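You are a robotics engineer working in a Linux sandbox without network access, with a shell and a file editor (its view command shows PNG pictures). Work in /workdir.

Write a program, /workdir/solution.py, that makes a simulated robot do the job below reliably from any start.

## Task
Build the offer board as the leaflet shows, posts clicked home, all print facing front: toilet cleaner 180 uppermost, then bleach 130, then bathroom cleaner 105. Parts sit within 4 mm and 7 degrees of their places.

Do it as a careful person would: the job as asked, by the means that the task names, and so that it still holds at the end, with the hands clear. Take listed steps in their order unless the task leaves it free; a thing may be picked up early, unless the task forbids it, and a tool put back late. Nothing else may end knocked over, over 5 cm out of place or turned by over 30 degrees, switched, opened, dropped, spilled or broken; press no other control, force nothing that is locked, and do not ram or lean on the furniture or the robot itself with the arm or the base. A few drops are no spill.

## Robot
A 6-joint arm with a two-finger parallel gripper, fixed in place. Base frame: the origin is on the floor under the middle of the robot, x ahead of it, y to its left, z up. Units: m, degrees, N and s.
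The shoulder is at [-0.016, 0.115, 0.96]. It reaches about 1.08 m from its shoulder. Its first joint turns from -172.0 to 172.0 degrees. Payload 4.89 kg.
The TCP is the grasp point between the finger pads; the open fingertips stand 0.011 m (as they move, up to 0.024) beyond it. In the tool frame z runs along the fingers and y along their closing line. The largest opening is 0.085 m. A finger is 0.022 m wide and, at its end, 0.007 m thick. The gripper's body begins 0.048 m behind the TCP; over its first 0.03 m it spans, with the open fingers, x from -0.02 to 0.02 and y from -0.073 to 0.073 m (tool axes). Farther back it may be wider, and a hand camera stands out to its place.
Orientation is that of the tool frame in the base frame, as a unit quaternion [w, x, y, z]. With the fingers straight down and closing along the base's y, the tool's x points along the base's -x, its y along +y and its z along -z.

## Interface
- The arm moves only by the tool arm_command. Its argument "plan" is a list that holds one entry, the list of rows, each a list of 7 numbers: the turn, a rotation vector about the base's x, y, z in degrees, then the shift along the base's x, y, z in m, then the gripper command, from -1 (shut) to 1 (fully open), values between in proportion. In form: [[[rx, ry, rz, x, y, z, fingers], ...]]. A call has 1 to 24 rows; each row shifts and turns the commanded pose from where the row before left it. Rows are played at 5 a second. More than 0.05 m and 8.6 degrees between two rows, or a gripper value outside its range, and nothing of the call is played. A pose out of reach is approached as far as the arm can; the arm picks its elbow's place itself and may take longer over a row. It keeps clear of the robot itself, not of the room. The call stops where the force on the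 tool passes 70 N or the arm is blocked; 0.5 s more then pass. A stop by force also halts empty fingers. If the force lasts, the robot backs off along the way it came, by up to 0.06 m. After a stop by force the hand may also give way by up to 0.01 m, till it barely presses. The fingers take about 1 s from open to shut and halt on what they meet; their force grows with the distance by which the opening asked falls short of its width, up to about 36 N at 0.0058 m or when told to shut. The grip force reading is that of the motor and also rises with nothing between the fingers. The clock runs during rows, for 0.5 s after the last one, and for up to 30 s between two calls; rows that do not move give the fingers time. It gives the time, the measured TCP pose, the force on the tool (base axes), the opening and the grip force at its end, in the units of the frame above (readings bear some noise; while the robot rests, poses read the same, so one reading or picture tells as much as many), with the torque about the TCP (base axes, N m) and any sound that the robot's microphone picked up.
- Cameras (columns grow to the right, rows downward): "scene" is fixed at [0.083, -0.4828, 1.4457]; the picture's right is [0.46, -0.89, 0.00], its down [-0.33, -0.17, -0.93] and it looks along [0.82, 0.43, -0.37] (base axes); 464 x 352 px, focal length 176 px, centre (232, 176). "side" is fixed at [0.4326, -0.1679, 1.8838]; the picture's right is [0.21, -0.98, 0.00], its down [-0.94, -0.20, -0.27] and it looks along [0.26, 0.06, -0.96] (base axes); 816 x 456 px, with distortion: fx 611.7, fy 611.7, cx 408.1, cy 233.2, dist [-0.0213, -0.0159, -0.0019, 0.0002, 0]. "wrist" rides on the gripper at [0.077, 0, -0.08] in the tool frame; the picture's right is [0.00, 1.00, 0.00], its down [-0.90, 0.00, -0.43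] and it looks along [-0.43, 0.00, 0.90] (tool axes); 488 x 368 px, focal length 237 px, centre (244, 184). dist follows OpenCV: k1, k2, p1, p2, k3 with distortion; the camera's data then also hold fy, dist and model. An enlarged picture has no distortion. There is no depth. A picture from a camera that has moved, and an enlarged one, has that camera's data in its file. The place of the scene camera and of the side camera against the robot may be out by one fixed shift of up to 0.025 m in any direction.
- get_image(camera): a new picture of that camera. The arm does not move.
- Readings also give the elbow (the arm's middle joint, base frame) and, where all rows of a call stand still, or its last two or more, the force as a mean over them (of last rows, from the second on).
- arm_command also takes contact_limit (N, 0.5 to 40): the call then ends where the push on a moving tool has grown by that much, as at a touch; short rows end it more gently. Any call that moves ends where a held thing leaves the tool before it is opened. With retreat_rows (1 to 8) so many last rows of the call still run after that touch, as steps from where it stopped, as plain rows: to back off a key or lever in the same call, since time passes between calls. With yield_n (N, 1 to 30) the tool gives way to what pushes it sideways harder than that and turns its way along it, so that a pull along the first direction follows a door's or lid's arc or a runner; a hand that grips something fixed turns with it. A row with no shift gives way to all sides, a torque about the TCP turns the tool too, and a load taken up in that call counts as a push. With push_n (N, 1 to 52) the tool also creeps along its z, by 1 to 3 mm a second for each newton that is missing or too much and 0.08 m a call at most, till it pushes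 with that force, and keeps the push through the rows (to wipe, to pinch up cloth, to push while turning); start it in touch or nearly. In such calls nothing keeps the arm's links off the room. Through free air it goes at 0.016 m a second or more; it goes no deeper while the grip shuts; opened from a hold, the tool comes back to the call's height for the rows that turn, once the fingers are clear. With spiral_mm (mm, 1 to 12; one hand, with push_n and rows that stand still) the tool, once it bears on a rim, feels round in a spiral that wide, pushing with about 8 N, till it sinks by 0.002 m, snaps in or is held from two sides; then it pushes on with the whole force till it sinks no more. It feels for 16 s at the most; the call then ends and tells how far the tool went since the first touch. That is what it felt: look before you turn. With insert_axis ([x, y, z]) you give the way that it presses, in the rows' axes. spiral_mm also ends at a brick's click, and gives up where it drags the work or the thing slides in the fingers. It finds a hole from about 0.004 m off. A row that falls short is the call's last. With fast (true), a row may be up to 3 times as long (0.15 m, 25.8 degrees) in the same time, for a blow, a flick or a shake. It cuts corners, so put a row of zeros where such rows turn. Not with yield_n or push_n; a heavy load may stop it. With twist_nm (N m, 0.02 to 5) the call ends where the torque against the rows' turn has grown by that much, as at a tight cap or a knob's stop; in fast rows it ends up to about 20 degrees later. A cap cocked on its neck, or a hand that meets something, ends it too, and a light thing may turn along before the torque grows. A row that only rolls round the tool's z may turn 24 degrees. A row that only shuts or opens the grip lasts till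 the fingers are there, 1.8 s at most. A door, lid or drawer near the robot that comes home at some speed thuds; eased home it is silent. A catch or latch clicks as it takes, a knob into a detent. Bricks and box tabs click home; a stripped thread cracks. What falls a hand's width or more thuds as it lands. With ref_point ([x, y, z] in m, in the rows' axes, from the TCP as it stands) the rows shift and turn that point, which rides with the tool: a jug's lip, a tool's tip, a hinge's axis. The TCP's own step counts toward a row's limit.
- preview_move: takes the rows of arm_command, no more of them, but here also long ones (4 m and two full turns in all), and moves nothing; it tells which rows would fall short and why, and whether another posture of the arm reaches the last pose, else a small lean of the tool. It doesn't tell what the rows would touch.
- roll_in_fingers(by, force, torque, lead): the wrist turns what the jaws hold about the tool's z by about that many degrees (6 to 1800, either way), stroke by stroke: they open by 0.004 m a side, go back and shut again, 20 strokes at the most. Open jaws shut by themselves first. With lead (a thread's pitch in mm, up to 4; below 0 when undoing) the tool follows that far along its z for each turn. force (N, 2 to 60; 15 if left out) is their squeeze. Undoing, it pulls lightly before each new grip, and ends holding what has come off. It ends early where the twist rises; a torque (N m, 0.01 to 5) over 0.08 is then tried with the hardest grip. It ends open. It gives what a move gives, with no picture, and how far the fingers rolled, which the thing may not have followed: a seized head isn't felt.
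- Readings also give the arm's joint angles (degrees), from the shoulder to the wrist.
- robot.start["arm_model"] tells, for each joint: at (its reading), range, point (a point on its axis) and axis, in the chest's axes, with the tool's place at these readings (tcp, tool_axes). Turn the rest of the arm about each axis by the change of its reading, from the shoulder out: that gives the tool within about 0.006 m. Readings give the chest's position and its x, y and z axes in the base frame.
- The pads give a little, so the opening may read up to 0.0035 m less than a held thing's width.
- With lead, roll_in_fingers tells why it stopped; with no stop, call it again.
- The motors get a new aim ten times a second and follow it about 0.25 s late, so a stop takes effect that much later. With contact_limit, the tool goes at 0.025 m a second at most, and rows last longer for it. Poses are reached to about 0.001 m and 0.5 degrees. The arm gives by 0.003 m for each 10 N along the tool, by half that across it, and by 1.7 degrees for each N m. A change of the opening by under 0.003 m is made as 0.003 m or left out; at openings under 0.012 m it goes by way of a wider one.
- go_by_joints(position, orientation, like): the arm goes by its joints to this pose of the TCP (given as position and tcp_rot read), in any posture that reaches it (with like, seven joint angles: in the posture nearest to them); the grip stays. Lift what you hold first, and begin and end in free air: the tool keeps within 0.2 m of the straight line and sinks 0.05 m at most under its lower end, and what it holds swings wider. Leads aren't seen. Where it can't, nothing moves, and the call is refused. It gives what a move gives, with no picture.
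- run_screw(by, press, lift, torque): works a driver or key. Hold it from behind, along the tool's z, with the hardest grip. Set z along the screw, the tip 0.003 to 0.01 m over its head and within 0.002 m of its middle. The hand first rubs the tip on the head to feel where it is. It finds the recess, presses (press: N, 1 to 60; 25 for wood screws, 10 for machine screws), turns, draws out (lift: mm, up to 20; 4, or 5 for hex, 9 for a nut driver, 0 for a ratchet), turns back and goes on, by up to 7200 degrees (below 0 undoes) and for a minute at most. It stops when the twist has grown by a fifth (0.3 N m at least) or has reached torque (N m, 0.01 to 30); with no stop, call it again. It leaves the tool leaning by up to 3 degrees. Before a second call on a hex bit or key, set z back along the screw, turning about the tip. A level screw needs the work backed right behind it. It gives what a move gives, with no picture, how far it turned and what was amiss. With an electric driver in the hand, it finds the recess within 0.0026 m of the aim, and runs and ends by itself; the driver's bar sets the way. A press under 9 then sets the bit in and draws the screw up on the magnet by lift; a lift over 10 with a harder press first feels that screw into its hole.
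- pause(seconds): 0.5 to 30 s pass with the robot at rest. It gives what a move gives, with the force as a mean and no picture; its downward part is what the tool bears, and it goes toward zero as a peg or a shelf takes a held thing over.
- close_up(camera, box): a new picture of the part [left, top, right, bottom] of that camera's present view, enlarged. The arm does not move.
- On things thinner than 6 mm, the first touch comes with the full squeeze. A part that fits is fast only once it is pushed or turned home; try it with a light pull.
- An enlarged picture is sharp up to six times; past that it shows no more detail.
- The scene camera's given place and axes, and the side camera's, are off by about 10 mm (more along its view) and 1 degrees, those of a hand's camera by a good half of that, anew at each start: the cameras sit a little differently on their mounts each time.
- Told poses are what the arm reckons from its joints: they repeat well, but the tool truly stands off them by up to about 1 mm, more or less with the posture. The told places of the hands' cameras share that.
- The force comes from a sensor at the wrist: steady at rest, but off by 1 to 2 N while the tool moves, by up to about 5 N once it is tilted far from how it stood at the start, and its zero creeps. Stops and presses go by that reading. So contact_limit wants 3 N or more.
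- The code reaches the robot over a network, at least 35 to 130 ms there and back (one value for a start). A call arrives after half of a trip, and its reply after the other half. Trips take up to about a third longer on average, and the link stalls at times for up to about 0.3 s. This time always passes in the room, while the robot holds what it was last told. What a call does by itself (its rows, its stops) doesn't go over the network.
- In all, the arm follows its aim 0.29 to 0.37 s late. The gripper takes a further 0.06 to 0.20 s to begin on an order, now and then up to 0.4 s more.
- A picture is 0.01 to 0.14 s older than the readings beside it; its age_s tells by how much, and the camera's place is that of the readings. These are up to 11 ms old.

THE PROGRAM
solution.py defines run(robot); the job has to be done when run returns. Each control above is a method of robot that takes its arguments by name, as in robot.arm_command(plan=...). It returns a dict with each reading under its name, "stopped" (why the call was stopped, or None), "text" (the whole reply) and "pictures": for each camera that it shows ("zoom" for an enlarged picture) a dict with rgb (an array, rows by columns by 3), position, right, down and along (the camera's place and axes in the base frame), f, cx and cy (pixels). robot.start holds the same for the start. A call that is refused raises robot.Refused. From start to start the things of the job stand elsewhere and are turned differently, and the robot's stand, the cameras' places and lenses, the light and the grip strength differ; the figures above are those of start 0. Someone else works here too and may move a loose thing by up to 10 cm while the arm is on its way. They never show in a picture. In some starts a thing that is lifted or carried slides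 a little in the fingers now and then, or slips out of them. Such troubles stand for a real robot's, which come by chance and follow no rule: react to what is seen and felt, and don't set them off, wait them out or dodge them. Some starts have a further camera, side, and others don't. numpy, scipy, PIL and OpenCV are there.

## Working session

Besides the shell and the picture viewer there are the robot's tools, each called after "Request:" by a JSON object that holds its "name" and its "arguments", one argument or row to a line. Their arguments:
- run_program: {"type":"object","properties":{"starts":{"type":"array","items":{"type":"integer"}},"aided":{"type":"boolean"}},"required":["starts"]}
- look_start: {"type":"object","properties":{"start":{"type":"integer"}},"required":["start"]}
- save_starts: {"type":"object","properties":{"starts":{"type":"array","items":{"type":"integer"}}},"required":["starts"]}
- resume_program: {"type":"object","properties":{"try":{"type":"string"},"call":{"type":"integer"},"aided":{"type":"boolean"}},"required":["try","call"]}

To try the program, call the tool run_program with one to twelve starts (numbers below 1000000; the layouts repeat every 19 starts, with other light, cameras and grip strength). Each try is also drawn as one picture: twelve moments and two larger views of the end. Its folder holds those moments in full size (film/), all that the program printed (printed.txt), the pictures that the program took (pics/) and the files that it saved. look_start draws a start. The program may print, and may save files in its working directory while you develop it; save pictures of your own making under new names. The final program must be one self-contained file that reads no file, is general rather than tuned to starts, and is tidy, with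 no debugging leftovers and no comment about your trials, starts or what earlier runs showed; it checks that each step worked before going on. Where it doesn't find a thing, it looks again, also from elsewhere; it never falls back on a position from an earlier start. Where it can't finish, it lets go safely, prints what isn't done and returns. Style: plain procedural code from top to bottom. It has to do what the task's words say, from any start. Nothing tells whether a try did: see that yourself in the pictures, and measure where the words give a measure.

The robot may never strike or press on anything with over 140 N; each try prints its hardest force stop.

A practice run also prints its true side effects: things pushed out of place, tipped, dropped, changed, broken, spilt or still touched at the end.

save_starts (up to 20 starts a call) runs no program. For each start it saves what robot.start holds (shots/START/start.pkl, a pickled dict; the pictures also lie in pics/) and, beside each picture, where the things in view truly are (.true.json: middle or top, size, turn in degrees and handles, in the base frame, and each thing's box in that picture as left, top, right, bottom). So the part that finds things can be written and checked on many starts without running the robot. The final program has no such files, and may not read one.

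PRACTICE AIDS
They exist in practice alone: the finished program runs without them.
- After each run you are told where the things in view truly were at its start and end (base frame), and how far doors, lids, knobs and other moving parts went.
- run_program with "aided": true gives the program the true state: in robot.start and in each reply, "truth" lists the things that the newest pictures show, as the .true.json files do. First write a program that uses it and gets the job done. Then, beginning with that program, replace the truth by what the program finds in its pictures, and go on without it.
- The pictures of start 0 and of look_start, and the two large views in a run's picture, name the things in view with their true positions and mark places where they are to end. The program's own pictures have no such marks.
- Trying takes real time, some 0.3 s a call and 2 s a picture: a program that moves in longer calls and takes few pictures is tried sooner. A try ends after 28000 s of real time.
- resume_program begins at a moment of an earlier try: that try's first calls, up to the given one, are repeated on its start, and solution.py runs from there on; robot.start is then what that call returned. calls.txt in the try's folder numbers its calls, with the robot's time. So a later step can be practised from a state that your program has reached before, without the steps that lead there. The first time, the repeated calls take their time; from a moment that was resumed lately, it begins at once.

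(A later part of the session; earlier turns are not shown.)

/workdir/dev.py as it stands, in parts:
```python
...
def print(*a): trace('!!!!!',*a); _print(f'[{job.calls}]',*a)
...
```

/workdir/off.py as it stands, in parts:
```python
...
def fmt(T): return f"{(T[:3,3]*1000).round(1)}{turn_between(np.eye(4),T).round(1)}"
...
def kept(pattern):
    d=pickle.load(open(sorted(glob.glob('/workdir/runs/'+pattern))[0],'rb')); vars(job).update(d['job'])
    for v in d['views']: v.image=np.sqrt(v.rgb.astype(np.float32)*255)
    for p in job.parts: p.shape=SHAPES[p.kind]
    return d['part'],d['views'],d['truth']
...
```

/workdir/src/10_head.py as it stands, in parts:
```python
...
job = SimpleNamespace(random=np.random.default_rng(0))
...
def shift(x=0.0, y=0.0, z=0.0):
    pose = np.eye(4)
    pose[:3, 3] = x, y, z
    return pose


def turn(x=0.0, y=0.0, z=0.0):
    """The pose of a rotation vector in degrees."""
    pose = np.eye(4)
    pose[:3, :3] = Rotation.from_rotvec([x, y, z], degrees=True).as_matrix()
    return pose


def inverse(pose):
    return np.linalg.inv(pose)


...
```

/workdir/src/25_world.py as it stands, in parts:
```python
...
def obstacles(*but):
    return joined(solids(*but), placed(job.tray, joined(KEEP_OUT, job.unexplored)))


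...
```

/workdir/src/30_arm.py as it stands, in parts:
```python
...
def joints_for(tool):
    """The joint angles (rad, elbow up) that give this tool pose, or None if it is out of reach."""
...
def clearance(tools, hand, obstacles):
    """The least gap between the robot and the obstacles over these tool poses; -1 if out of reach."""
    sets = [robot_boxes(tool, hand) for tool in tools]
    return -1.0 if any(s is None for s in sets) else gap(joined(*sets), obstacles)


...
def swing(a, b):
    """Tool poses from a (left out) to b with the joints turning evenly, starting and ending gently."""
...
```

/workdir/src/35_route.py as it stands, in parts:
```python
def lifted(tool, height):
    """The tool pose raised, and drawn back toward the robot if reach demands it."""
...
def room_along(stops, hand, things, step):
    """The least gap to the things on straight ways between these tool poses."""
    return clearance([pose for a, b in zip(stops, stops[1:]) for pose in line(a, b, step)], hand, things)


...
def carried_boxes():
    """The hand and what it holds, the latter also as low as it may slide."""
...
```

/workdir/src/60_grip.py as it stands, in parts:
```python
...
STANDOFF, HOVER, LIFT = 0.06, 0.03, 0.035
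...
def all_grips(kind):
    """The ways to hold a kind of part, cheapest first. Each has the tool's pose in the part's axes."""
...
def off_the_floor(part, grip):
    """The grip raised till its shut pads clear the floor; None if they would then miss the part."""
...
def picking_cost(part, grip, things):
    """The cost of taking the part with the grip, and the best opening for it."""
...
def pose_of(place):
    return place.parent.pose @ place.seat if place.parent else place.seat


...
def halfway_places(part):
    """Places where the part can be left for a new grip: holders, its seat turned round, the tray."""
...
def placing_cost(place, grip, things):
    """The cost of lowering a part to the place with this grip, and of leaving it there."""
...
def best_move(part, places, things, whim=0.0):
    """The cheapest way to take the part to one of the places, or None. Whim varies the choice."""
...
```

```bash
cd /workdir && for s in 69 71 72 73 74 75 79 83 84 87; do echo -n "$s: "; python - <<EOF
import re
L=open('runs/035_start$s/log.txt').read().splitlines()
rounds={}
for l in L:
    m=re.match(r'\[(\d+)\] figure [\d.]+ figure .*\]\[\s*(\S+)\s+(\S+)\s+(\S+)\s*\].*tilt \d+/(\d+)',l)
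    if m: rounds.setdefault(int(m[1]),[]).append(round(float(m[3])))
print(len(rounds),'rounds; tips',sum('tipped' in l for l in L),'drags',sum('dragged' in l for l in L),'blocked',sum('blocked' in l for l in L))
for k,v in rounds.items(): print('     ',k,' '.join(f'{x:3d}' for x in v))
EOF
done
```

```text
69: 6 rounds; tips 12 drags 5 blocked 0
      477  -7  -7   0  -8  -9  -8  -8   6  -9
      568   3   4   0   4  -1   5   6  -9   3
      611   3   4   0   5  -1   6  -8  -2  -9
      661  -2   4   0  -8  -1  -9  -4  -2   4
      702  -3   4   0   4  -1  -3  -4  -1   4
      744  -2   4   0   4  -1  -3  -4  -2   4
71: 9 rounds; tips 23 drags 15 blocked 0
      453  -8  -8   0  -9  -9  -9  -9   6  -9
      546   7   7   0   4   6  -8   6  -9   4
      614  -8  -8   0   6  -9   6  -9   6   5
      705   7   4   0  -9   6  -8   6  -9  -9
      790  -8   4   0   6  -9  -3  -9   4   5
      852   0   3   0  -5   3  -2  -2   6  -9
      901   0   3   0   4  -9  -3  -2  -3   4
      932   0   3   0   4   3  -2  -2  -3   4
      974   0   3   0   4   3  -2  -2  -3   4
72: 8 rounds; tips 19 drags 10 blocked 0
      611   0  -8  -7  -9  -9  -9   6  -9  -9
      705   0   4   7   4   4   6  -9   4   6
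      757   0   5  -8   6   6  -9   4   6  -9
      838   0  -7   0  -8  -9   3   6  -9  -3
      895   0   4   0  -2  -3   3  -9   3  -4
      925   0   4   0  -3  -3   3   6  -8  -3
      963   0   4   0  -3  -3  -9  -9   4  -4
      1003   0   4   0  -3  -3  -1  -3   4  -4
73: 19 rounds; tips 22 drags 17 blocked 0
      498   0  -8   0   6  -8  -8   6  -9  -9
      570   0   5   0  -9   6   4   6   4   3
      617   0   0   0   4  -8   6  -9  -2   5
      671   0   0   0   4  -2  -8   4  -2  -9
      720   0   0   0   4  -1   3  -9  -2   4
      749   0   0   0   5  -1   4   3  -2   4
      775   0   0   0  -8  -1  -9  -9  -2   4
      818   0   0   0   4  -1   6   4  -2   4
      844   0   0   0   5  -1  -9   6  -2   6
      907   0   0   0  -8  -1  -3  -9  -2  -9
      950   0   0   0   5  -1  -3  -6  -2   4
      986   0   0   0  -3  -1  -3   4  -2   5
      1015   0   0   0  -3  -1  -3   4  -2  -9
      1059   0   0   0  -3  -1  -3   4  -2  -9
      1086   0   0   0  -3  -1  -3   4  -2   4
      1117   0   0   0  -3  -1  -3  -9  -2   6
      1155   0   0   0  -3  -1  -3   4  -2  -9
      1183   0   0   0  -3  -1  -3   4  -2   4
      1227   0   0   0  -3  -1  -3   4  -2   4
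74: 13 rounds; tips 17 drags 10 blocked 0
      581  -7  -7  -7   6  -9  -9   6  -8  -9
      680   4   4   4  -8   4   4  -9  -3   4
      718   3   3   4   4   5   4   4  -3   4
      744   3   4   4   4  -8   4   4  -1   4
      774   3   3   4   4   6   3   4  -1   4
      801   3   3   4   5   6  -3   4  -2   4
      840   4   4   4  -9  -9  -1   6  -2   5
      893   3   4   4   4  -6  -1  -9  -2  -9
      939   3   3   4   4  -3  -1   6  -2   4
      966   3   3   4   4  -3  -1  -9  -2   5
      1003   3   3   4   4  -3  -1   4  -2  -9
      1030   3   3   4   4  -3  -1   3  -2   3
      1072   3   3   4   4  -3  -1   4  -2   3
75: 6 rounds; tips 10 drags 3 blocked 0
      716   0   0   0  -8  -8  -8  -9  -9  -1
      779   0   0   0   4   6   3   3   3  -1
      820   0   0   0  -9  -9  -9   4   3  -2
      868   0   0   0  -3   3   5   4   3  -2
      893   0   0   0  -4  -8  -8   4   3  -1
      926   0   0   0  -4  -3  -2   4   3  -2
79: 19 rounds; tips 25 drags 15 blocked 0
      477  -7   0   0   6  -9  -9  -9  -9  -8
      553   0   0   0  -2   4   4   6   4   4
      581   0   0   0  -2   4   6  -9   6   6
      639   0   0   0  -1  -8  -9   6  -9  -9
      699   0   0   0  -2  -2   4  -9   4  -3
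      725   0   0   0  -1  -1   4  -4   4  -3
      767   0   0   0  -1  -1   4  -4   6  -3
      799   0   0   0  -1  -1   6  -9  -9  -8
      853   0   0   0  -2  -1   6   4   4   3
      880   0   0   0  -1  -1  -9   4   4   4
      909   0   0   0  -1  -1   4   4   4   4
      953   0   0   0  -1  -1   4  -8   6  -5
      998   0   0   0  -1  -1   5   5  -9   4
      1044   0   0   0  -1  -1  -9  -9   4   6
      1089   0   0   0  -1  -1  -3   3   6  -8
      1127   0   0   0  -1  -1  -3  -9  -9  -3
      1165   0   0   0  -1  -1  -3  -3   5  -3
      1196   0   0   0  -1  -1  -3  -3  -9  -4
      1226   0   0   0  -1  -1  -3  -3  -2  -4
83: 4 rounds; tips 8 drags 3 blocked 0
      574  -7  -7  -7  -8  -1  -1   6   6  -9
      653   0  -3   0   4  -1  -1  -9  -9   3
      700   0  -3   0  -8  -1  -1  -2   4   3
      727   0  -3   0  -4  -1  -1  -2   4   3
84: 3 rounds; tips 6 drags 2 blocked 0
      455   0   0   0   6  -9  -9   6  -9  -8
      526   0   0   0  -8  -1  -2  -6  -1   4
      562   0   0   0   4  -1  -1  -3  -2   4
87: 3 rounds; tips 8 drags 1 blocked 0
      489  -7   0  -7  -8  -9  -9  -9   6  -9
      574   0   0   0  -4  -4  -4  -2  -9   4
      601   0   0   0  -4  -3  -3  -1  -3   4
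```

```bash
cd /workdir && awk -F'[][]' '$2>=130' runs/035_start70/log.txt | grep -vE "press|settle|find|seen" | sed 's/figure \(.\) for the \(..\)[a-z]* *\(cleaner\)*/F\1\2 /' | cut -c1-175 | head -150
```

```text
[131] left 0.646 0.869 [-0.1  0.1  0.1][-0.1  0.1  0.1]
[131] ===== bathroom cleaner panel [-0.4 -0.2  0.4][-0.1  0.1 -0.1] sure err[ 0. -1.  0.] tilt 0/0
[131] ===== F1ba  [-165.7 -185.1  -20. ][-0.4  0.6 -0.6] sure err[ 0.  0. -0.] tilt 1/0
[131] move F1ba  [-165.7 -185.1  -20. ][-0.4  0.6 -0.6] sure err[ 0.  0. -0.] tilt 1/0 0.671 [-0.   2.9 46.6][ 122.  -122.    10.7] to final
[136] before grip 0.774 1 15.3 [0.3 0.2 0. ][-0.  -0.2  0.5] other 15.5 [0.3 0.2 0. ][-0.  -0.2  0.5]
[138] gripped 0.0048 [-0.8  0.  -0. ] [-0.   0.1  0.4][-0.4  0.1  0.2]
[142] in hand 0.703 12.3 [ 0.6 -0.3  0.2][ 0.   0.  -0.1]  0.716 12.7 [ 0.6 -0.9  0.7][-0.4  0.  -0.1]
[142] parent 0.816 16.5 [ 0.2  1.3 -0. ][ 0.  -0.1 -0. ]
[144] down [ 0.2 -0.1  0.1][ 0.   0.  -0.2] [0.1 0.1 1.2]
[146] seated [ 0.2 -0.1  0.1][ 0.   0.  -0.2]
[149] left 0.766 0.833 [ 0.1 -0.3 -0.1][-0.2  0.1 -0. ]
[149] ===== F1ba  [-20.6  -1.1   3.2][-0.2  0.  -0.2] sure err[ 1.  0. -0.] tilt 0/0
[152] print 0.752 0.3
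[152] ===== F0ba  [-116.9 -185.   -20. ][-0.1 -0.5  0.4] sure err[ 0.  0. -0.] tilt 1/0
[152] move F0ba  [-116.9 -185.   -20. ][-0.1 -0.5  0.4] sure err[ 0.  0. -0.] tilt 1/0 0.846 [ 0.   1.5 46.8][124.7 124.7  -5.4] to final
[154] before grip 0.909 0.995 18.4 [-0.2 -0.6  0.1][ 0.   0.  -0.1] other 18.4 [-0.2 -0.6  0. ][ 0.   0.  -0.1]
[156] gripped 0.0048 [-0.5  0.4 -0.2] [-0.4 -0.  -0.1][ 0.8 -0.1 -0.2]
[159] heard  thud
[159] STOPPED stopped in row 10: the held thing left the tool; the commanded pose is now the measured one
[159] !!!!! F0ba : it slipped out of the fingers
[160] ===== F0ba  LOST
[174] inspected F0ba  [-148.5 -113.8  -20. ][126.1  -2.5 126.1] sure err[-0. -0. -0.] tilt 90/90
[174] ===== F0ba  [ -69.4 -243.   -19.9][0.1 0.3 0.5] sure err[ 0.  0. -0.] tilt 0/0
[174] move F0ba  [ -69.4 -243.   -19.9][0.1 0.3 0.5] sure err[ 0.  0. -0.] tilt 0/0 1.04 [-0.   1.5 46.8][124.7 124.7  -5.4] to final
[176] before grip 0.871 0.994 17.5 [-0.  -0.2  0.1][-0.  -0.2 -0.5] other 17.6 [-0.  -0.2  0.1][-0.  -0.2 -0.5]
[178] gripped 0.0048 [ 0.7  0.  -0.2] [-0.9 -0.7  0.6][-0.1  0.1 -0.1]
[179] !!!!! F0ba : it slipped out of the fingers
[180] ===== F0ba  LOST
[187] move F0ba  [ -68.8 -242.8  -19.9][-0.  -0.5 -0.2] sure err[ 1. -0. -0.] tilt 1/0 1.53 [-0.   2.9 46.6][122.  122.  -10.7] to final
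[189] before grip 0.9 0.988 18 [-0.2  0.2  0.1][-0.   0.1  0.3] other 18.1 [-0.2  0.2  0.1][-0.   0.   0.3]
[191] gripped 0.0048 [-0.3 -0.3 -0.2] [ 0.6 -0.6  0.3][-0.1 -0.1  0.4]
[195] in hand 0.632 11.3 [0.4 0.1 0.1][ 0.5 -0.7 -0.3]  0.639 11.5 [0.4 0.4 0.2][ 0.8 -0.7 -0.3]
[195] parent 0.642 12.9 [0.3 0.  0. ][-0.  -0.1  0.1]
[197] down [ 0.1 -0.2  0.2][ 0.2 -0.1 -0.4] [0.3 0.  0.3]
[199] seated [ 0.1 -0.2  0.2][ 0.2 -0.1 -0.4]
[202] left 0.81 0.924 [0.3 0.4 0.7][ 0.1 -0.2  0.2]
[202] ===== F0ba  [-20.1 -34.5   4. ][ 0.1 -0.3  0.3] sure err[0. 1. 1.] tilt 0/0
[205] print 0.685 0.3
[205] ===== F5ba  [-164.8 -359.4  -20. ][-0.3 -0.6  0.2] sure err[ 1.  0. -0.] tilt 1/0
[205] move F5ba  [-164.8 -359.4  -20. ][-0.3 -0.6  0.2] sure err[ 1.  0. -0.] tilt 1/0 1.19 [-0.   7.1 49.3][113.4 113.4 -25.1] to final
[207] before grip 0.854 0.963 16 [-0.2 -0.4  0.1][ 0.  -0.   0.3] other 16.1 [-0.2 -0.5  0.1][ 0.  -0.   0.3]
[209] gripped 0.0048 [-1.  -0.3 -0.2] [ 0.8 -0.3  0.1][-0.1  0.1 -0.3]
[214] in hand 0.585 9.36 [0.7 0.1 0.2][ 0.1 -1.1 -0.2]  0.645 11.4 [ 0.7  0.4 -3.4][-0.3 -0.9 -0.1]
[214] parent 0.573 13.4 [ 0.1 -1.1  0.2][-0.1 -0.  -0. ]
[216] down [ 0.  -0.1  4.5][ 0.1  0.2 -0.1] [-0.  -0.6  0.5]
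[220] in hand 0.591 7 [ 0.  -0.  -0.1][ 0.  -0.1 -0.1]  0.685 8.67 [-0.   2.4 -5.7][ 5.  -0.1 -0.2]
[222] down [ 0.8  0.3 10. ][-0.   0.  -0.2] [-0.5 -1.5 -0.9]
[226] down [ 0.8 -0.2  4.7][-0.   0.  -0.2] [ 0.4 -0.9  0.2]
[230] in hand 0.562 6.35 [ 0.  -0.1  0.1][0.1 0.  0.1]  0.621 7.4 [-0.   0.1 -4.9][ 1.5 -0.  -0. ]
[233] down [-1.3 -0.1  4.6][ 0.2  0.  -0.2] [-0.  -0.3  0.6]
[237] in hand 0.495 4.46 [-0.  -0.  -0.1][ 0.  -0.1  0. ]  0.568 5.7 [-0.1  0.5 -5.1][ 1.9 -0.  -0.2]
[241] down [-0.3  2.6 11.9][ 0.2 -0.  -0.1] [ 0.5  0.4 -2.2]
[246] in hand 0.554 6.05 [ 0.1 -0.   0.2][ 0.1 -0.1 -0. ]  0.633 7.42 [ 0.1  2.6 -5.6][ 4.9 -0.1 -0.2]
[249] down [ 0.1 -1.8  4.8][ 0.3 -0.2 -0.2] [-0.1 -0.   1.1]
[253] in hand 0.602 7.25 [ 0.  -0.  -0.1][ 0.  -0.1 -0. ]  0.678 8.66 [ 0.   0.4 -5.2][ 1.8 -0.1 -0.1]
[258] down [ 1.  -0.1  8.9][-0.3 -0.1 -0.2] [ 0.  -1.8 -5.8]
[262] down [ 0.9 -0.2  4.3][-0.6 -0.1 -0.1] [-0.5 -1.8 -2.8]
[267] in hand 0.588 6.98 [-0.1 -0.1 -0.2][0.  0.2 0. ]  0.657 8.14 [-0.2  1.9 -5.8][ 4.4  0.2 -0.1]
[271] down [-1.4 -1.8 11. ][0.6 0.2 0.2] [-0.1 -0.1 -0.3]
[275] down [-1.1 -1.7  4.2][0.4 0.2 0.2] [-0.1 -0.1  0.3]
[279] in hand 0.521 5.28 [ 0.1 -0.   0.3][ 0.1 -0.1 -0. ]  0.61 7.02 [ 0.1 -0.1 -4.8][ 1.1 -0.2 -0.2]
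[281] down [ 0.9 -1.7  4.6][-0.1  0.1  0.2] [-0.8  0.8  1.3]
[285] in hand 0.542 5.81 [-0.1 -0.1  0. ][0.1 0.1 0. ]  0.616 7.13 [-0.1  2.1 -5.9][ 4.3  0.1 -0.1]
[288] down [-0.9  0.1  7.8][-0.2  0.2  0.1] [ 0.3 -1.1 -3. ]
[294] down [-0.7  0.   4.4][-0.6 -0.2  0.1] [ 0.   0.4 -1.6]
[299] in hand 0.547 6.05 [ 0.1  0.  -0.1][ 0.  -0.1 -0. ]  0.625 7.48 [ 0.1  2.3 -5.8][ 4.1 -0.2 -0.1]
[299] !!!!! F5ba : it does not go in
[303] in hand 0.653 11.6 [ 0.1  0.  -0.2][ 0.  -0.1 -0. ]  0.741 14.2 [ 0.  -1.  -5.2][ 0.1  0.  -0. ]
[305] down [ 0.2 -0.4  4.5][-0.1 -0.2  0.2] [ 2.1 -0.2 -0.7]
[310] in hand 0.506 5.43 [-0.2  0.   0.1][0.  0.2 0.1] SLID 0.68 9.6 [-0.2 -0.3 -4.8][0.3 0.3 0.1]
[310] seated [ 0.2 -0.7 -0.2][0.2 0.1 0.1]
[313] ===== F5ba  [-116.8 -185.7  -20.2][0.2 0.1 0.1] err[ 1. -1. -1.] tilt 0/0
[320] inspected F5ba  [-117.2 -184.5  -19.5][-0.5  0.1 -0.3] sure err[0. 0. 0.] tilt 1/0
[320] move F5ba  [-117.2 -184.5  -19.5][-0.5  0.1 -0.3] sure err[0. 0. 0.] tilt 1/0 1.41 [ 0.   7.1 45.3][113.4 113.4 -25.1] to final
[322] before grip 0.886 0.854 14.9 [ 0.1  0.4 -0.1][ 0.1 -0.1  0.3] other 14.9 [ 0.1  0.4 -0. ][ 0.1 -0.1  0.3]
[324] gripped 0.0048 [ 0.1 -0.6  0.1] [-0.2 -0.4  0.4][ 0.2  0.1 -0.2]
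[326] heard  thud
[326] STOPPED stopped in row 12: the held thing left the tool; the commanded pose is now the measured one
[326] !!!!! F5ba : it slipped out of the fingers
[327] ===== F5ba  LOST
[341] inspected F5ba  [-113.  -168.2  -11. ][ 13.7  89.2 -13.7] sure err[-0.  0. -1.] tilt 90/90
[341] move F5ba  [-113.  -168.2  -11. ][ 13.7  89.2 -13.7] sure err[-0.  0. -1.] tilt 90/90 4.89 [-24.5   0.   38.3][ -0. 120.  -0.] to [-165. -359.  -20.][ 0.  0. -0.]
[341] !!!!! F5ba : there is no free way for the arm
[342] ===== F5ba  [-113.  -168.2  -11. ][ 13.7  89.2 -13.7] err[-0.  0. -1.] tilt 90/90
[349] inspected F5ba  [-112.8 -167.9  -11. ][ 13.9  89.2 -13.9] sure err[-0.  0. -1.] tilt 90/90
[349] move F5ba  [-112.8 -167.9  -11. ][ 13.9  89.2 -13.9] sure err[-0.  0. -1.] tilt 90/90 4.81 [-24.5  -0.   30.3][  0. 120.   0.] to [-165. -359.  -20.][ 0.  0. -0.]
[349] !!!!! F5ba : there is no free way for the arm
[350] ===== F5ba  [-112.8 -167.9  -11. ][ 13.9  89.2 -13.9] err[-0.  0. -1.] tilt 90/90
[357] inspected F5ba  [-112.9 -168.   -11. ][ 13.8  89.2 -13.8] sure err[-0.  0. -1.] tilt 90/90
[357] move F5ba  [-112.9 -168.   -11. ][ 13.8  89.2 -13.8] sure err[-0.  0. -1.] tilt 90/90 4.67 [-23.   -0.   33.7][ -0. 135.  -0.] to [-165. -359.  -20.][ 0.  0. -0.]
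[357] !!!!! F5ba : there is no free way for the arm
[358] ===== F5ba  [-112.9 -168.   -11. ][ 13.8  89.2 -13.8] err[-0.  0. -1.] tilt 90/90
[365] inspected F5ba  [-112.8 -168.1  -11. ][ 13.9  89.2 -13.9] sure err[-0.  0. -1.] tilt 90/90
[365] move F5ba  [-112.8 -168.1  -11. ][ 13.9  89.2 -13.9] sure err[-0.  0. -1.] tilt 90/90 4.7 [-24.5  -0.   38.3][ -0. 120.   0.] to [-165. -359.  -20.][ 0.  0. -0.]
[365] !!!!! F5ba : there is no free way for the arm
[366] ===== F5ba  [-112.8 -168.1  -11. ][ 13.9  89.2 -13.9] err[-0.  0. -1.] tilt 90/90
[373] inspected F5ba  [-112.9 -167.9  -11. ][ 13.9  89.2 -13.9] sure err[-0.  0. -1.] tilt 90/90
[373] move F5ba  [-112.9 -167.9  -11. ][ 13.9  89.2 -13.9] sure err[-0.  0. -1.] tilt 90/90 5.88 [-24.5  -0.   30.3][155.9   0.   90. ] to [-165. -359.  -20.][ 0.  0. -0.]
[373] !!!!! F5ba : there is no free way for the arm
[374] ===== F5ba  [-112.9 -167.9  -11. ][ 13.9  89.2 -13.9] err[-0.  0. -1.] tilt 90/90
[381] inspected F5ba  [-112.8 -168.1  -11. ][ 13.8  89.2 -13.8] sure err[-0.  0. -1.] tilt 90/90
[381] move F5ba  [-112.8 -168.1  -11. ][ 13.8  89.2 -13.8] sure err[-0.  0. -1.] tilt 90/90 4.76 [-23.   -0.   33.7][ -0. 135.  -0.] to [-165. -359.  -20.][ 0.  0. -0.]
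[381] !!!!! F5ba : there is no free way for the arm
[382] ===== F5ba  [-112.8 -168.1  -11. ][ 13.8  89.2 -13.8] err[-0.  0. -1.] tilt 90/90
[389] inspected F5ba  [-112.8 -168.   -11. ][ 13.7  89.2 -13.7] sure err[-0.  0. -1.] tilt 90/90
[389] move F5ba  [-112.8 -168.   -11. ][ 13.7  89.2 -13.7] sure err[-0.  0. -1.] tilt 90/90 6.1 [-23.   -0.   41.7][ -0. 135.  -0.] to [-165. -359.  -20.][ 0.  0. -0.]
[392] before grip 0.751 0.896 11 [-0.  -0.2 -0.1][-0.1 -0.1  0. ] other 11.3 [-0.1 -0.2  0. ][-0.1 -0.  -0. ]
[394] gripped 0.026 [-0.1  0.2  1.1] [ 0.5 -1.4 -1. ][-0.2  0.2 -0. ]
[396] heard  thud
[399] in hand 0.643 6.79 [0.4 0.  0.9][-0.1 -0.2  0. ]  0.716 8.23 [ 2.4 -0.2  0.2][-0. -0. -0.]
[401] down [0.2 0.6 9.1][-0.3 -0.3 -0. ] [-0.  -0.2  0.1]
[405] in hand 0.623 8.01 [ 1.  -0.2 -0.6][-0.   0.2 -0. ] SLID 0.749 11.1 [ 0.9 -0.2 -0.7][ 0.  3. -0.]
[410] down [2.1 0.7 8.5][ 0.2  0.  -0.1] [0.2 0.1 0.7]
[414] in hand 0.774 11.8 [ 0.6 -0.   0.1][ 0.  -0.2 -0. ]  0.775 11.8 [ 0.7 -0.   0. ][ 0.  -0.1 -0. ]
[419] down [-0.9  0.2  8.9][ 0.2 -0.2 -0.1] [-0.1 -0.1  1. ]
[423] in hand 0.684 9.53 [0.1 0.1 0. ][0.1 0.  0. ]  0.759 11.4 [-0.4 -0.   1.7][-0.  -0.2  0. ]
[425] down [0.1 1.  7.4][ 0.4 -0.2 -0.2] [-0.4 -0.7 -0.1]
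[430] down [1.  0.7 4.1][ 0.3 -0.5  0. ] [ 0.6 -0.7  0.6]
[434] in hand 0.716 10.3 [ 0.4 -0.1  0.1][-0.1 -0.1  0. ]  0.718 10.4 [ 0.4 -0.1  0.1][-0.1 -0.1  0. ]
[437] down [ 0.2 -1.1  6.9][-0. -0. -0.] [ 0.1 -0.3 -0.2]
[442] down [ 0.6 -0.8  4.1][-0.2  0.1  0. ] [0.6 0.4 1.2]
[446] in hand 0.785 12 [0.5 0.1 0.1][ 0.2 -0.2  0. ]  0.77 11.7 [0.6 0.2 0.1][ 0.2 -0.2  0. ]
[448] down [1.4 0.7 7.6][-0.1 -0.1 -0. ] [-0.3 -2.4  0.2]
[453] down [2.  0.5 3.6][ 0.1 -0.3  0.1] [ 1.1 -0.1  1.1]
[457] in hand 0.755 11.3 [-0.6 -0.1  0. ][-0.   0.2 -0. ]  0.785 12.1 [-0.8 -0.1 -0.7][-0.   0.7  0. ]
[462] down [-0.9 -1.9  8.7][-0.  -0.1  0. ] [-0.1  0.1  0.8]
[466] in hand 0.715 10.3 [-0.1 -0.   0. ][-0.1  0.  -0. ]  0.765 10.1 [-0.4 -0.   0. ][-0.   1.7 -0. ]
[469] down [ 1.4 -0.8  7. ][-0.4  0.1  0.1] [0.2 0.1 0. ]
[474] down [ 2.  -1.1  3.2][-0.4 -0.4  0.1] [ 1.4 -1.4  0.9]
[477] in hand 0.618 7.91 [-0.3  0.1  0. ][0.1 0.1 0. ] SLID 0.783 8.7 [-0.4  0.1 -0.7][0.1 0.  0. ]
[479] down [-1.   1.3  8. ][-0.1 -0.   0.2] [-0.   0.3  0.6]
[483] in hand 0.717 10.3 [-0.1  0.   0. ][ 0.1  0.1 -0. ]  0.794 10.9 [-0.5  0.   0. ][ 0.1  1.9 -0. ]
[483] !!!!! F5ba : it does not go in
[487] in hand 0.665 6.97 [ 0.2 -0.  -0.1][-0.1 -0.   0. ]  0.764 8.86 [ 1.7 -0.1 -0. ][-0.  -0.8 -0. ]
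[492] down [-0.2 -0.1  8. ][-0.2 -0.3  0.3] [ 0.3 -0.7  0.6]
[496] in hand 0.692 9.72 [-0.6 -0.   0.7][-0.   0.1 -0. ]  0.733 10.7 [-0.1  0.1  2. ][ 0.1 -0.4 -0. ]
[498] down [ 1.3 -0.   5.1][-0.1  0.1 -0.3] [ 0.7 -0.1  0.2]
[503] seated [1.8 0.1 1.5][-0.1  0.1 -0.2]
[506] ===== F5ba  [-163.2 -358.9  -18.5][-0.1  0.1 -0.2] err[ 4. -1.  1.] tilt 0/3
[513] inspected F5ba  [-164.7 -359.   -19.8][-0.5 -2.9 -0.2] sure err[ 1. -0. -0.] tilt 3/3
[513] move F5ba  [-164.7 -359.   -19.8][-0.5 -2.9 -0.2] sure err[ 1. -0. -0.] tilt 3/3 3.21 [ 0.   7.1 49.3][113.4 113.4 -25.1] to final
[515] before grip 0.886 0.959 16.7 [-0.2 -0.2  0. ][ 0.1 -0.1  0.2] other 16.8 [-0.2 -0.3  0. ][ 0.1 -0.1  0.2]
[517] gripped 0.0048 [-0.5 -0.5  0.1] [ 0.4 -0.2 -0.6][0.4 0.  0. ]
[523] in hand 0.637 11.2 [0.6 0.2 0.2][ 0.4 -0.8 -0.2]  0.672 12.3 [ 0.7  3.7 -1. ][ 5.9 -0.9 -0.2]
[523] parent 0.638 16.5 [-0.7  0.1  0.1][-0. -0. -0.]
[525] down [-0.4  0.2 -0.2][-0.   0.   0.2] [0.5 0.  0.6]
[527] seated [-0.3  0.2 -0.2][-0.   0.   0.2]
[530] left 0.737 0.822 [-0.3  0.6 -0.3][-0.1 -0.5 -0.2]
[530] ===== F5ba  [-21.3 -69.2   3.5][-0.2 -0.7 -0.2] sure err[-0.  0.  0.] tilt 1/3
[534] print 0.663 0.3
```

```bash
cd /workdir && cat > /tmp/tips.py <<'EOF'
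import re,glob,sys
from collections import defaultdict
S=defaultdict(list); D=defaultdict(list); U=defaultdict(list)
for f in sum([glob.glob(f'/workdir/runs/{r}*/log.txt') for r in sys.argv[1:]],[]):
    pend={}; last={}; acts=[]; cur=None
    for l in open(f):
        m=re.match(r'\[(\d+)\] tipped (figure \d for the \w+)[a-z ]* ([-\d.]+) \[\s*(\S+)',l)
        if m: pend[m[2]]=('t',float(m[3]),float(m[4])); acts.append('t')
        m=re.match(r'\[(\d+)\] dragged (figure \d for the \w+)',l)
        if m: pend[m[2]]=('d',); acts.append('d')
        m=re.match(r'\[(\d+)\] figure [\d.]+ (figure \d for the \w+).*\]\[\s*(\S+)\s+(\S+)\s+(\S+)\s*\]',l)
        if m:
            if m[1]!=cur: cur=m[1]; done=acts; acts=[]
            n=m[2]; v=float(m[4]); row='low' if 'bath' in n else 'up'
            p=pend.pop(n,None)
            if p and p[0]=='t': S[row,round(p[1],1)].append(round(v))
            elif p: D[row].append(round(v))
            elif n in last and -5<last[n]<4.6: U[row,'d' in done,round(last[n]/3)*3].append(int(not -5<v<5.3))
            last[n]=v
for k in sorted(S): print(k,sorted(S[k]))
for k in D: print('drag',k,sorted(D[k]))
for k in sorted(U): print('upset',k,len(U[k]),sum(U[k]))
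EOF
python /tmp/tips.py 035 034
```

```text
('low', 0.4) [0]
('low', 1.4) [0, 4, 7]
('low', 2.0) [-7]
('low', 2.4) [-3, 0, 0, 0, 0, 0, 3, 4, 4, 4, 4, 4, 4, 5, 7, 7, 7]
('low', 3.5) [0, 4, 4, 7]
('up', 0.4) [-4, -2, 3, 3]
('up', 1.4) [-6, -6, -4, -4, -3, -3, -3, -3, -3, -3, -3, -2, -2, -2, -1, 3, 3, 3, 3, 4, 4, 4, 4, 4, 6, 6, 6]
('up', 2.0) [-5, -4, -3, -3, -2, -1]
('up', 2.4) [-8, -4, -4, -4, -3, -3, -3, -3, -3, -3, -3, -3, -3, -2, -2, -2, -2, -2, -2, -1, -1, -1, 3, 3, 3, 3, 3, 3, 3, 3, 3, 3, 4, 4, 4, 4, 4, 4, 4, 4, 4, 4, 4, 4, 4, 4, 4, 4, 4, 4, 4, 4, 4, 4, 4, 4, 4, 4, 4, 4, 4, 4, 4, 4, 4, 4, 4, 4, 4, 4, 4, 4, 4, 4, 4, 4, 4, 5, 5, 5, 5, 5, 5, 6, 6, 6, 6, 6, 6, 6, 6, 6, 6, 6, 6, 6, 6]
('up', 3.4) [6]
('up', 3.5) [4, 5, 5, 6, 6, 6, 6]
drag up [-9, -9, -9, -9, -9, -9, -9, -9, -9, -9, -9, -9, -9, -9, -9, -9, -9, -9, -9, -9, -9, -9, -9, -9, -9, -9, -9, -9, -9, -9, -9, -9, -9, -9, -9, -9, -9, -9, -9, -9, -9, -9, -9, -9, -9, -9, -9, -9, -9, -9, -9, -9, -9, -9, -8, -8, -8, -8, -8, -8, -8, -8, -8, -8, -8, -8, -8, -8, -8, -8, -8, -6, -5, -3, -3, -2, -1, 6, 6, 6, 6, 6, 6]
drag low [-8, -8, -8, -8, -7, -7, -4, 0, 0]
upset ('low', False, -3) 3 0
upset ('low', False, 0) 66 0
upset ('low', False, 3) 21 0
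upset ('low', True, -3) 1 0
upset ('low', True, 0) 103 0
upset ('low', True, 3) 29 2
upset ('up', False, -3) 49 0
upset ('up', False, 0) 37 0
upset ('up', False, 3) 52 4
upset ('up', True, -3) 43 2
upset ('up', True, 0) 48 0
upset ('up', True, 3) 56 27
upset ('up', True, 6) 4 2
```

```bash
cd /workdir && awk -F'[][]' '$2>=640 && $2<700' runs/035_start70/log.txt | grep -vE "press|settle|find" | sed 's/figure \(.\) for the \(..\)[a-z]* *\(cleaner\)*/F\1\2 /' | cut -c1-175 | tail -12; echo; awk -F'[][]' '($2>=30 && $2<90) || $2>=420' runs/035_start85/log.txt | grep -vE "press|settle|seen (fig|spare)|find (fig|spare)" | sed 's/figure \(.\) for the \(..\)[a-z]* *\(cleaner\)*/F\1\2 /' | cut -c1-175 | grep -i "cap\|!!!\|before\|inspect"
```

```text
[682] in hand 0.517 7.6 [0.3 0.1 0.3][-0.1 -0.2  0.1]  0.586 9.81 [ 0.1 -1.8 -1.6][-0.1 -0.3 -0.5]
[682] parent 0.447 5.29 [ 0.1  0.1 -0.1][ 0.  -0.3  0.2]
[684] down [0.3 0.3 0.3][-0.1 -0.2  0.1] [0.2 0.9 0.5]
[686] seated [0.4 0.3 0.3][-0.1 -0.2  0.1]
[689] left 0.901 0.468 [ 0.8 -0.3 -0. ][-0.1 -8.2 -0.5]
[689] ===== F8to  [-19.6 -37.8 102.9][-0.1 -8.7 -0.1] sure err[-0. -0.  0.] tilt 9/9
[691] print 0.657 0.3
[691] ===== F0to  [-108.3 -115.1  -20. ][ -1.7 -90.   -1.7] sure err[ 0. -0. -0.] tilt 90/90
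[691] !!!!! F0to : there is no way to take hold of it
[692] ===== F0to  [-108.3 -115.1  -20. ][ -1.7 -90.   -1.7] err[ 0. -0. -0.] tilt 90/90
[699] inspected F0to  [-108.2 -115.1  -20. ][ -1.6 -90.   -1.6] sure err[ 0. -0. -0.] tilt 90/90
[699] !!!!! F0to : there is no way to take hold of it

[33] find cap of the left post [0.80/0.74/37, 0.57/0.61/15, 0.46/0.51/14, 0.78/0.58/35, 0.61/0.37/7, 0.59/0.33/6, 0.61/0.36/7, 0.62/0.36/7]
[33] seen cap of the left post [-105.5  -99.   -22. ][ 0.  -0.  87.9] err[ 0.  0. -1.] tilt 0/0
[33] find cap of the right post [0.46/0.50/14, 0.78/0.58/35, 0.39/-0.00/0, 0.25/0.19/0, 0.59/0.34/6, 0.62/0.33/7, 0.59/0.32/6, 0.58/0.32/5]
[33] seen cap of the right post [105.  33. -22.][ -0.    0.  149.6] err[ 1.  0. -1.] tilt 0/0
[40] find cap of the left post [0.69/0.76/44, 0.69/0.80/47, 0.35/0.65/13, 0.32/0.65/9, 0.39/0.67/12, 0.34/0.64/9, 0.69/0.80/47, 0.39/0.68/14, 0.30/0.71/7]
[40] inspected cap of the left post [-105.5  -99.   -22. ][ -0.    0.  -91.8] sure err[ 0.  0. -1.] tilt 0/0
[47] find cap of the right post [0.66/0.70/39, 0.66/0.78/44, 0.37/0.67/16, 0.18/0.51/-2, 0.27/0.64/7, 0.33/0.64/8, 0.37/0.69/12, 0.30/0.67/8, 0.30/0.66/8]
[47] inspected cap of the right post [104.8  33.1 -22. ][ -0.   0. -29.] sure err[ 1.  0. -1.] tilt 0/0
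[47] move cap of the right post [104.8  33.1 -22. ][ -0.   0. -29.] sure err[ 1.  0. -1.] tilt 0/0 2.58 [-0.  -0.  27.1][180.   0.   0.] to [-130.  105.  -22.][  0.   0. 135.]
[51] before grip 0.0852 -0.0487 -0.0414 [ 0.2  1.  -0. ][-0.   0.  -0.1] other -0.0315 [ 4.   1.7 -0. ][0.  0.  0.1]
[51] !!!!! cap of the right post: it is no longer where it was
[55] before grip 0.805 0.271 25.2 [-0.4  0.6  0.1][ 0.2  0.3 -1.1] other 25.5 [-0.4  0.6  0.1][ 0.1  0.3 -1.3]
[85] before grip 0.775 0.0835 23.2 [ 1.8 -0.2  0.2][0.1 0.3 1.2] other 23.4 [ 2.1 -0.  -0. ][0.1 0.3 2.1]
[430] ===== cap of the left post [ -0.1 110.9 189.8][  0.2  -0.1 179.8] sure err[-0.  0. -2.] tilt 0/0
[430] ===== cap of the right post [104.8  33.1 -22. ][ -0.   0. -29.] err[ 32. -66.  -1.] tilt 0/0
[439] find cap of the right post [0.11/-0.03/-0]
[439] inspected cap of the right post LOST
[447] find cap of the right post [0.18/0.04/-0, 0.57/0.46/6, 0.78/0.76/17, 0.41/0.74/5, 0.00/0.00/-0, 0.37/0.84/5, 0.45/0.87/7, 0.39/0.91/6, 0.49/0.56/8]
[447] seen cap of the right post [ 73.6  99.1 -22. ][  0.   -0.  157.8] err[ 0.  0. -1.] tilt 0/0
[454] find cap of the right post [0.62/0.69/29, 0.61/0.75/31, 0.59/0.71/23, 0.38/0.54/13, 0.35/0.58/12, 0.42/0.58/12, 0.43/0.62/13, 0.60/0.70/28, 0.25/0.76/5]
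[454] inspected cap of the right post [ 73.3  99.  -19.8][ -0.2  -0.3 -23.8] sure err[-0.  0.  1.] tilt 0/0
[454] move cap of the right post [ 73.3  99.  -19.8][ -0.2  -0.3 -23.8] sure err[-0.  0.  1.] tilt 0/0 1.47 [13.5  0.  26.1][   0. -160.    0.] to final
[456] before grip 0.797 0.652 11.4 [-0.7  0.2 -0.7][-0.   0.1 -0. ] other 11.7 [-0.7  0.2 -0.7][-0.   0.1 -0. ]
[459] !!!!! cap of the right post: there is no free way for the arm
[460] !!!!! cap of the right post: there is no free way for the arm
[464] ===== cap of the right post [ 72.6  99.  -22. ][ -0.1  -0.2 -23.8] err[ 0.  0. -1.] tilt 0/0
[464] inspected cap of the right post LOST
[464] !!!!! ^^^^^^^^^^
```

View /workdir/runs/035_start70/film.png

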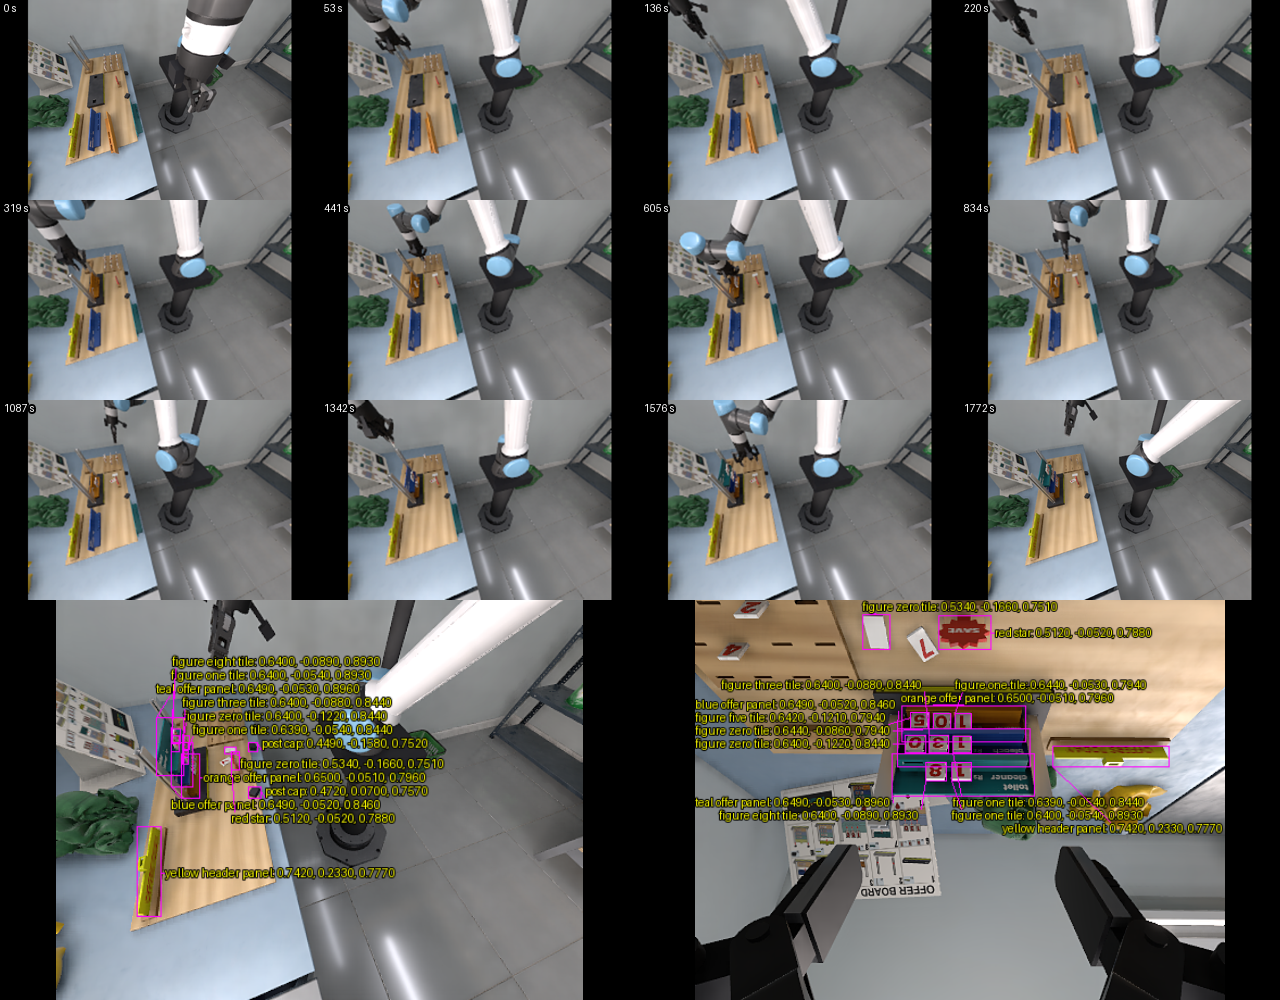

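```bash
cd /workdir && ls runs/035_start85/k04[4-9]* runs/035_start70/k03[3-9]* runs/035_start70/k069*; cat > /tmp/d1.py <<'EOF'
exec(open('/workdir/off.py').read())
def J(t):
    j=joints_for(t); return None if j is None else np.degrees(j).round(0)
def why(start,goal,hand,things):
    tight=[np.clip(clearance([end], hand, things) - 0.001, 0.002, 0.012) for end in (start, goal)]
    print('start',fmt(start),J(start),'goal',fmt(goal),J(goal),'clear',[clearance([e],hand,things) for e in (start,goal)])
    for level in np.arange(0,0.42,0.04):
        top=min(start[2,3],goal[2,3])+level
        first,last=[lifted(end,max(top-end[2,3],0)) for end in (start,goal)]
        sw=swing(first,last)
        print(f'{level:.2f}',(first[:3,3]*1000).round(0),(last[:3,3]*1000).round(0),[round(1000*x) for x in (clearance([first],hand,things),clearance([last],hand,things),room_along([start,first],hand,things,0.005),room_along([last,goal],hand,things,0.005),clearance(sw,hand,things) if sw else -9)])
part,views,tr=kept('035_start70/k0341_inspect.pkl')
part.pose=job.tray@shift(-.113,-.1682,-.011)@turn(13.7,89.2,-13.7)
m=best_move(part,halfway_places(part),obstacles(part))
job.asked_opening=m.opening
why(job.aim,part.pose@m.grip.tool@shift(z=-STANDOFF),carried_boxes(),obstacles())
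part,views,tr=kept('035_start85/k0456_before.pkl')
m=job.move; job.held=part; job.in_hand=inverse(m.grip.tool); job.opening=m.grip.width; job.asked_opening=0; job.tool=job.aim=part.pose@m.grip.tool
hand,things=carried_boxes(),obstacles()
print([round(1000*clearance([shift(z=b)@job.aim],hand,things)) for b in np.arange(0,0.3,0.02)])
why(shift(z=LIFT)@job.aim,shift(z=m.place.entry+HOVER)@pose_of(m.place)@m.grip.tool,hand,things)
EOF
python /tmp/d1.py; grep -E "^(45[5-9]|46)" runs/035_start85/calls.txt | cut -c1-200
```

```text
runs/035_start70/k0334_search.pkl
runs/035_start70/k0341_inspect.pkl
runs/035_start70/k0349_inspect.pkl
runs/035_start70/k0357_inspect.pkl
runs/035_start70/k0365_inspect.pkl
runs/035_start70/k0373_inspect.pkl
runs/035_start70/k0381_inspect.pkl
runs/035_start70/k0389_inspect.pkl
runs/035_start70/k0392_before.pkl
runs/035_start70/k0399_hand.pkl
runs/035_start70/k0691_print.pkl
runs/035_start70/k0699_inspect.pkl
runs/035_start85/k0447_search.pkl
runs/035_start85/k0454_inspect.pkl
runs/035_start85/k0456_before.pkl
runs/035_start85/k0464_inspect.pkl
runs/035_start85/k0464_search.pkl
start [ 541.5 -154.6  971.5][ 98.4 140.6  -8.6] [-30.   3. 116. 126.  96.  40.] goal [ 629.7 -245.   825.2][ -20.5 -133.8   -8.5] [-32.  54.  58.  68. 100. -10.] clear [0.03, 0.0028471667251022056]
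0.00 [ 541. -155.  972.] [ 630. -245.  825.] [30, 3, 30, 3, -25]
0.04 [ 541. -155.  972.] [ 630. -245.  865.] [30, 3, 30, 3, -23]
0.08 [ 541. -155.  972.] [ 630. -245.  905.] [30, 3, 30, 3, -21]
0.12 [ 541. -155.  972.] [ 630. -245.  945.] [30, 4, 30, 3, -4]
0.16 [ 541. -155.  985.] [ 630. -245.  985.] [30, 19, 30, 3, 6]
0.20 [ 541. -155. 1025.] [ 630. -245. 1025.] [30, 30, 30, 3, 30]
0.24 [ 541. -155. 1065.] [ 630. -245. 1065.] [30, 30, 30, 3, 30]
0.28 [ 541. -155. 1105.] [ 630. -245. 1105.] [30, 30, 30, 3, 30]
0.32 [ 541. -155. 1145.] [ 611. -237. 1145.] [30, 30, 30, 0, 30]
0.36 [ 541. -155. 1185.] [ 593. -229. 1185.] [30, 30, 30, -2, 30]
0.40 [ 541. -155. 1225.] [ 556. -213. 1225.] [30, 30, 30, -3, 30]
[-10, 6, 6, 6, 2, 11, 29, 30, 30, 30, 30, -1000, -1000, -1000, -1000]
start [848.3 -58.  811.1][ -33.  -157.2   -5.6] [-15.  63.  39.  82.  87.   8.] goal [ 776.8 -262.6 1026.6][   0.1 -160.     0. ] [-27.  56.  20.  59.  99. -26.] clear [0.00622279211418892, 0.01800019647557799]
0.00 [848. -58. 811.] [ 777. -263. 1027.] [6, 18, 6, 18, 0]
0.04 [848. -58. 851.] [ 777. -263. 1027.] [2, 18, 2, 18, 1]
0.08 [848. -58. 891.] [ 777. -263. 1027.] [25, 18, 2, 18, 3]
0.12 [848. -58. 931.] [ 777. -263. 1027.] [30, 18, 2, 18, 5]
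0.16 [848. -58. 971.] [ 777. -263. 1027.] [30, 18, 2, 18, 10]
0.20 [ 828.  -57. 1011.] [ 777. -263. 1027.] [24, 18, -3, 18, 11]
0.24 [ 808.  -55. 1051.] [ 758. -256. 1051.] [30, 30, -6, 18, 30]
0.28 [ 788.  -54. 1091.] [ 739. -249. 1091.] [30, 30, -8, 18, 30]
0.32 [ 768.  -52. 1131.] [ 720. -242. 1131.] [30, 30, -9, 18, 30]
0.36 [ 749.  -51. 1171.] [ 702. -235. 1171.] [30, 30, -10, 18, 30]
0.40 [ 709.  -48. 1211.] [ 683. -228. 1211.] [30, 30, -15, 18, 30]
46 126.2 s arm_command
455 1102.3 s arm_command
456 1102.3 s close_up
457 1105.9 s arm_command
458 1107.8 s arm_command
459 1110.1 s arm_command
460 1111.9 s arm_command
461 1115.4 s arm_command
462 1117.1 s arm_command
463 1120.4 s arm_command
464 1121.5 s arm_command
```

```bash
cd /workdir && cat > /tmp/d2.py <<'EOF'
exec(open('/workdir/off.py').read())
part,views,tr=kept('035_start70/k0699_inspect.pkl')
things=obstacles(part)
for p in job.parts:
    if p.pose is not None and not p.home: print(p.name,fmt(inverse(job.tray)@p.pose))
places=halfway_places(part)
for g in all_grips('tile'):
    if (part.pose@g.tool)[2,2]<0.05:
        g2=off_the_floor(part,g)
        if g2 is None: continue
        c,o=picking_cost(part,g2,things)
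        print(g.point,g.width,(part.pose@g.tool)[:3,2].round(2),(part.pose@g.tool)[:3,0].round(2),round(c,2),min(placing_cost(p,g2,things) for p in places) if c<np.inf else '')
EOF
python /tmp/d2.py | awk '!/inf $/' | head -70
```

```text
figure 0 for the toilet cleaner [-108.3 -115.1  -20. ][ -1.7 -90.   -1.7]
header [ 79.5 284.5 -20. ][-0.3  0.1 -0.2]
cap of the left post [-190.2  122.   -22. ][  0.   -0.  144.7]
cap of the right post [-208.6 -106.   -25.6][  1.3 -29.7   6.1]
star [-149.5    0.4  -19.3][ 0.2 -0.5 -1.1]
spare figure 2 [-165.1 -243.3  -20. ][-0.3  0.2  0.1]
spare figure 4 [-117.1 -301.1  -19.6][0. 0. 0.]
spare figure 7 [ -68.8 -185.   -20. ][-0.1 -0.4 -0.1]
[0.   0.   0.03] 0.026 [ 0.26 -0.01 -0.97] [ 0.97 -0.04  0.26] 0 inf
[0.    0.    0.022] 0.026 [ 0.26 -0.01 -0.97] [ 0.97 -0.04  0.26] 0 inf
[0.   0.   0.03] 0.026 [-0. -0. -1.] [ 1.   -0.04 -0.  ] 0.49 inf
[0.    0.    0.022] 0.026 [-0. -0. -1.] [ 1.   -0.04 -0.  ] 0.64 inf
[0.   0.   0.03] 0.026 [ 0.26 -0.01 -0.97] [-0.97  0.04 -0.26] 0 inf
[0.   0.   0.01] 0.026 [ 0.26 -0.01 -0.97] [-0.97  0.04 -0.26] 0 inf
[0.   0.   0.01] 0.026 [ 0.26 -0.01 -0.97] [ 0.97 -0.04  0.26] 0 inf
[0.    0.    0.022] 0.026 [ 0.26 -0.01 -0.97] [-0.97  0.04 -0.26] 0 inf
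[0.   0.   0.03] 0.026 [-0. -0. -1.] [-1.    0.04  0.  ] 0 inf
[0.   0.   0.03] 0.026 [-0.26  0.01 -0.97] [-0.97  0.04  0.26] 0.11 inf
[0.   0.   0.01] 0.026 [-0. -0. -1.] [-1.    0.04  0.  ] 0 inf
[0.   0.   0.01] 0.026 [-0. -0. -1.] [ 1.   -0.04 -0.  ] 0.64 inf
[0.    0.    0.022] 0.026 [-0. -0. -1.] [-1.    0.04  0.  ] 0 inf
[0.    0.    0.022] 0.026 [-0.26  0.01 -0.97] [-0.97  0.04  0.26] 0.74 inf
[0.   0.   0.02] 0.04 [-0. -0. -1.] [-0.04 -1.    0.  ] 0 inf
[0.   0.   0.02] 0.04 [-0.01 -0.26 -0.97] [-0.04 -0.97  0.26] 0 inf
[0.   0.   0.02] 0.04 [-0.02 -0.5  -0.87] [-0.03 -0.87  0.5 ] 0.83 inf
[0.   0.   0.02] 0.04 [ 0.02  0.5  -0.87] [-0.03 -0.87 -0.5 ] 0.13 inf
[0.   0.   0.02] 0.04 [ 0.01  0.26 -0.97] [-0.04 -0.97 -0.26] 0 inf
[0.   0.   0.02] 0.04 [-0. -0. -1.] [ 0.04  1.   -0.  ] 0 inf
[0.   0.   0.02] 0.04 [ 0.01  0.26 -0.97] [0.04 0.97 0.26] 0 inf
[0.   0.   0.02] 0.04 [ 0.02  0.5  -0.87] [0.03 0.87 0.5 ] 0 inf
[0.   0.   0.02] 0.04 [-0.02 -0.5  -0.87] [ 0.03  0.87 -0.5 ] 0.72 inf
[0.   0.   0.02] 0.04 [-0.01 -0.26 -0.97] [ 0.04  0.97 -0.26] 0.68 inf
```

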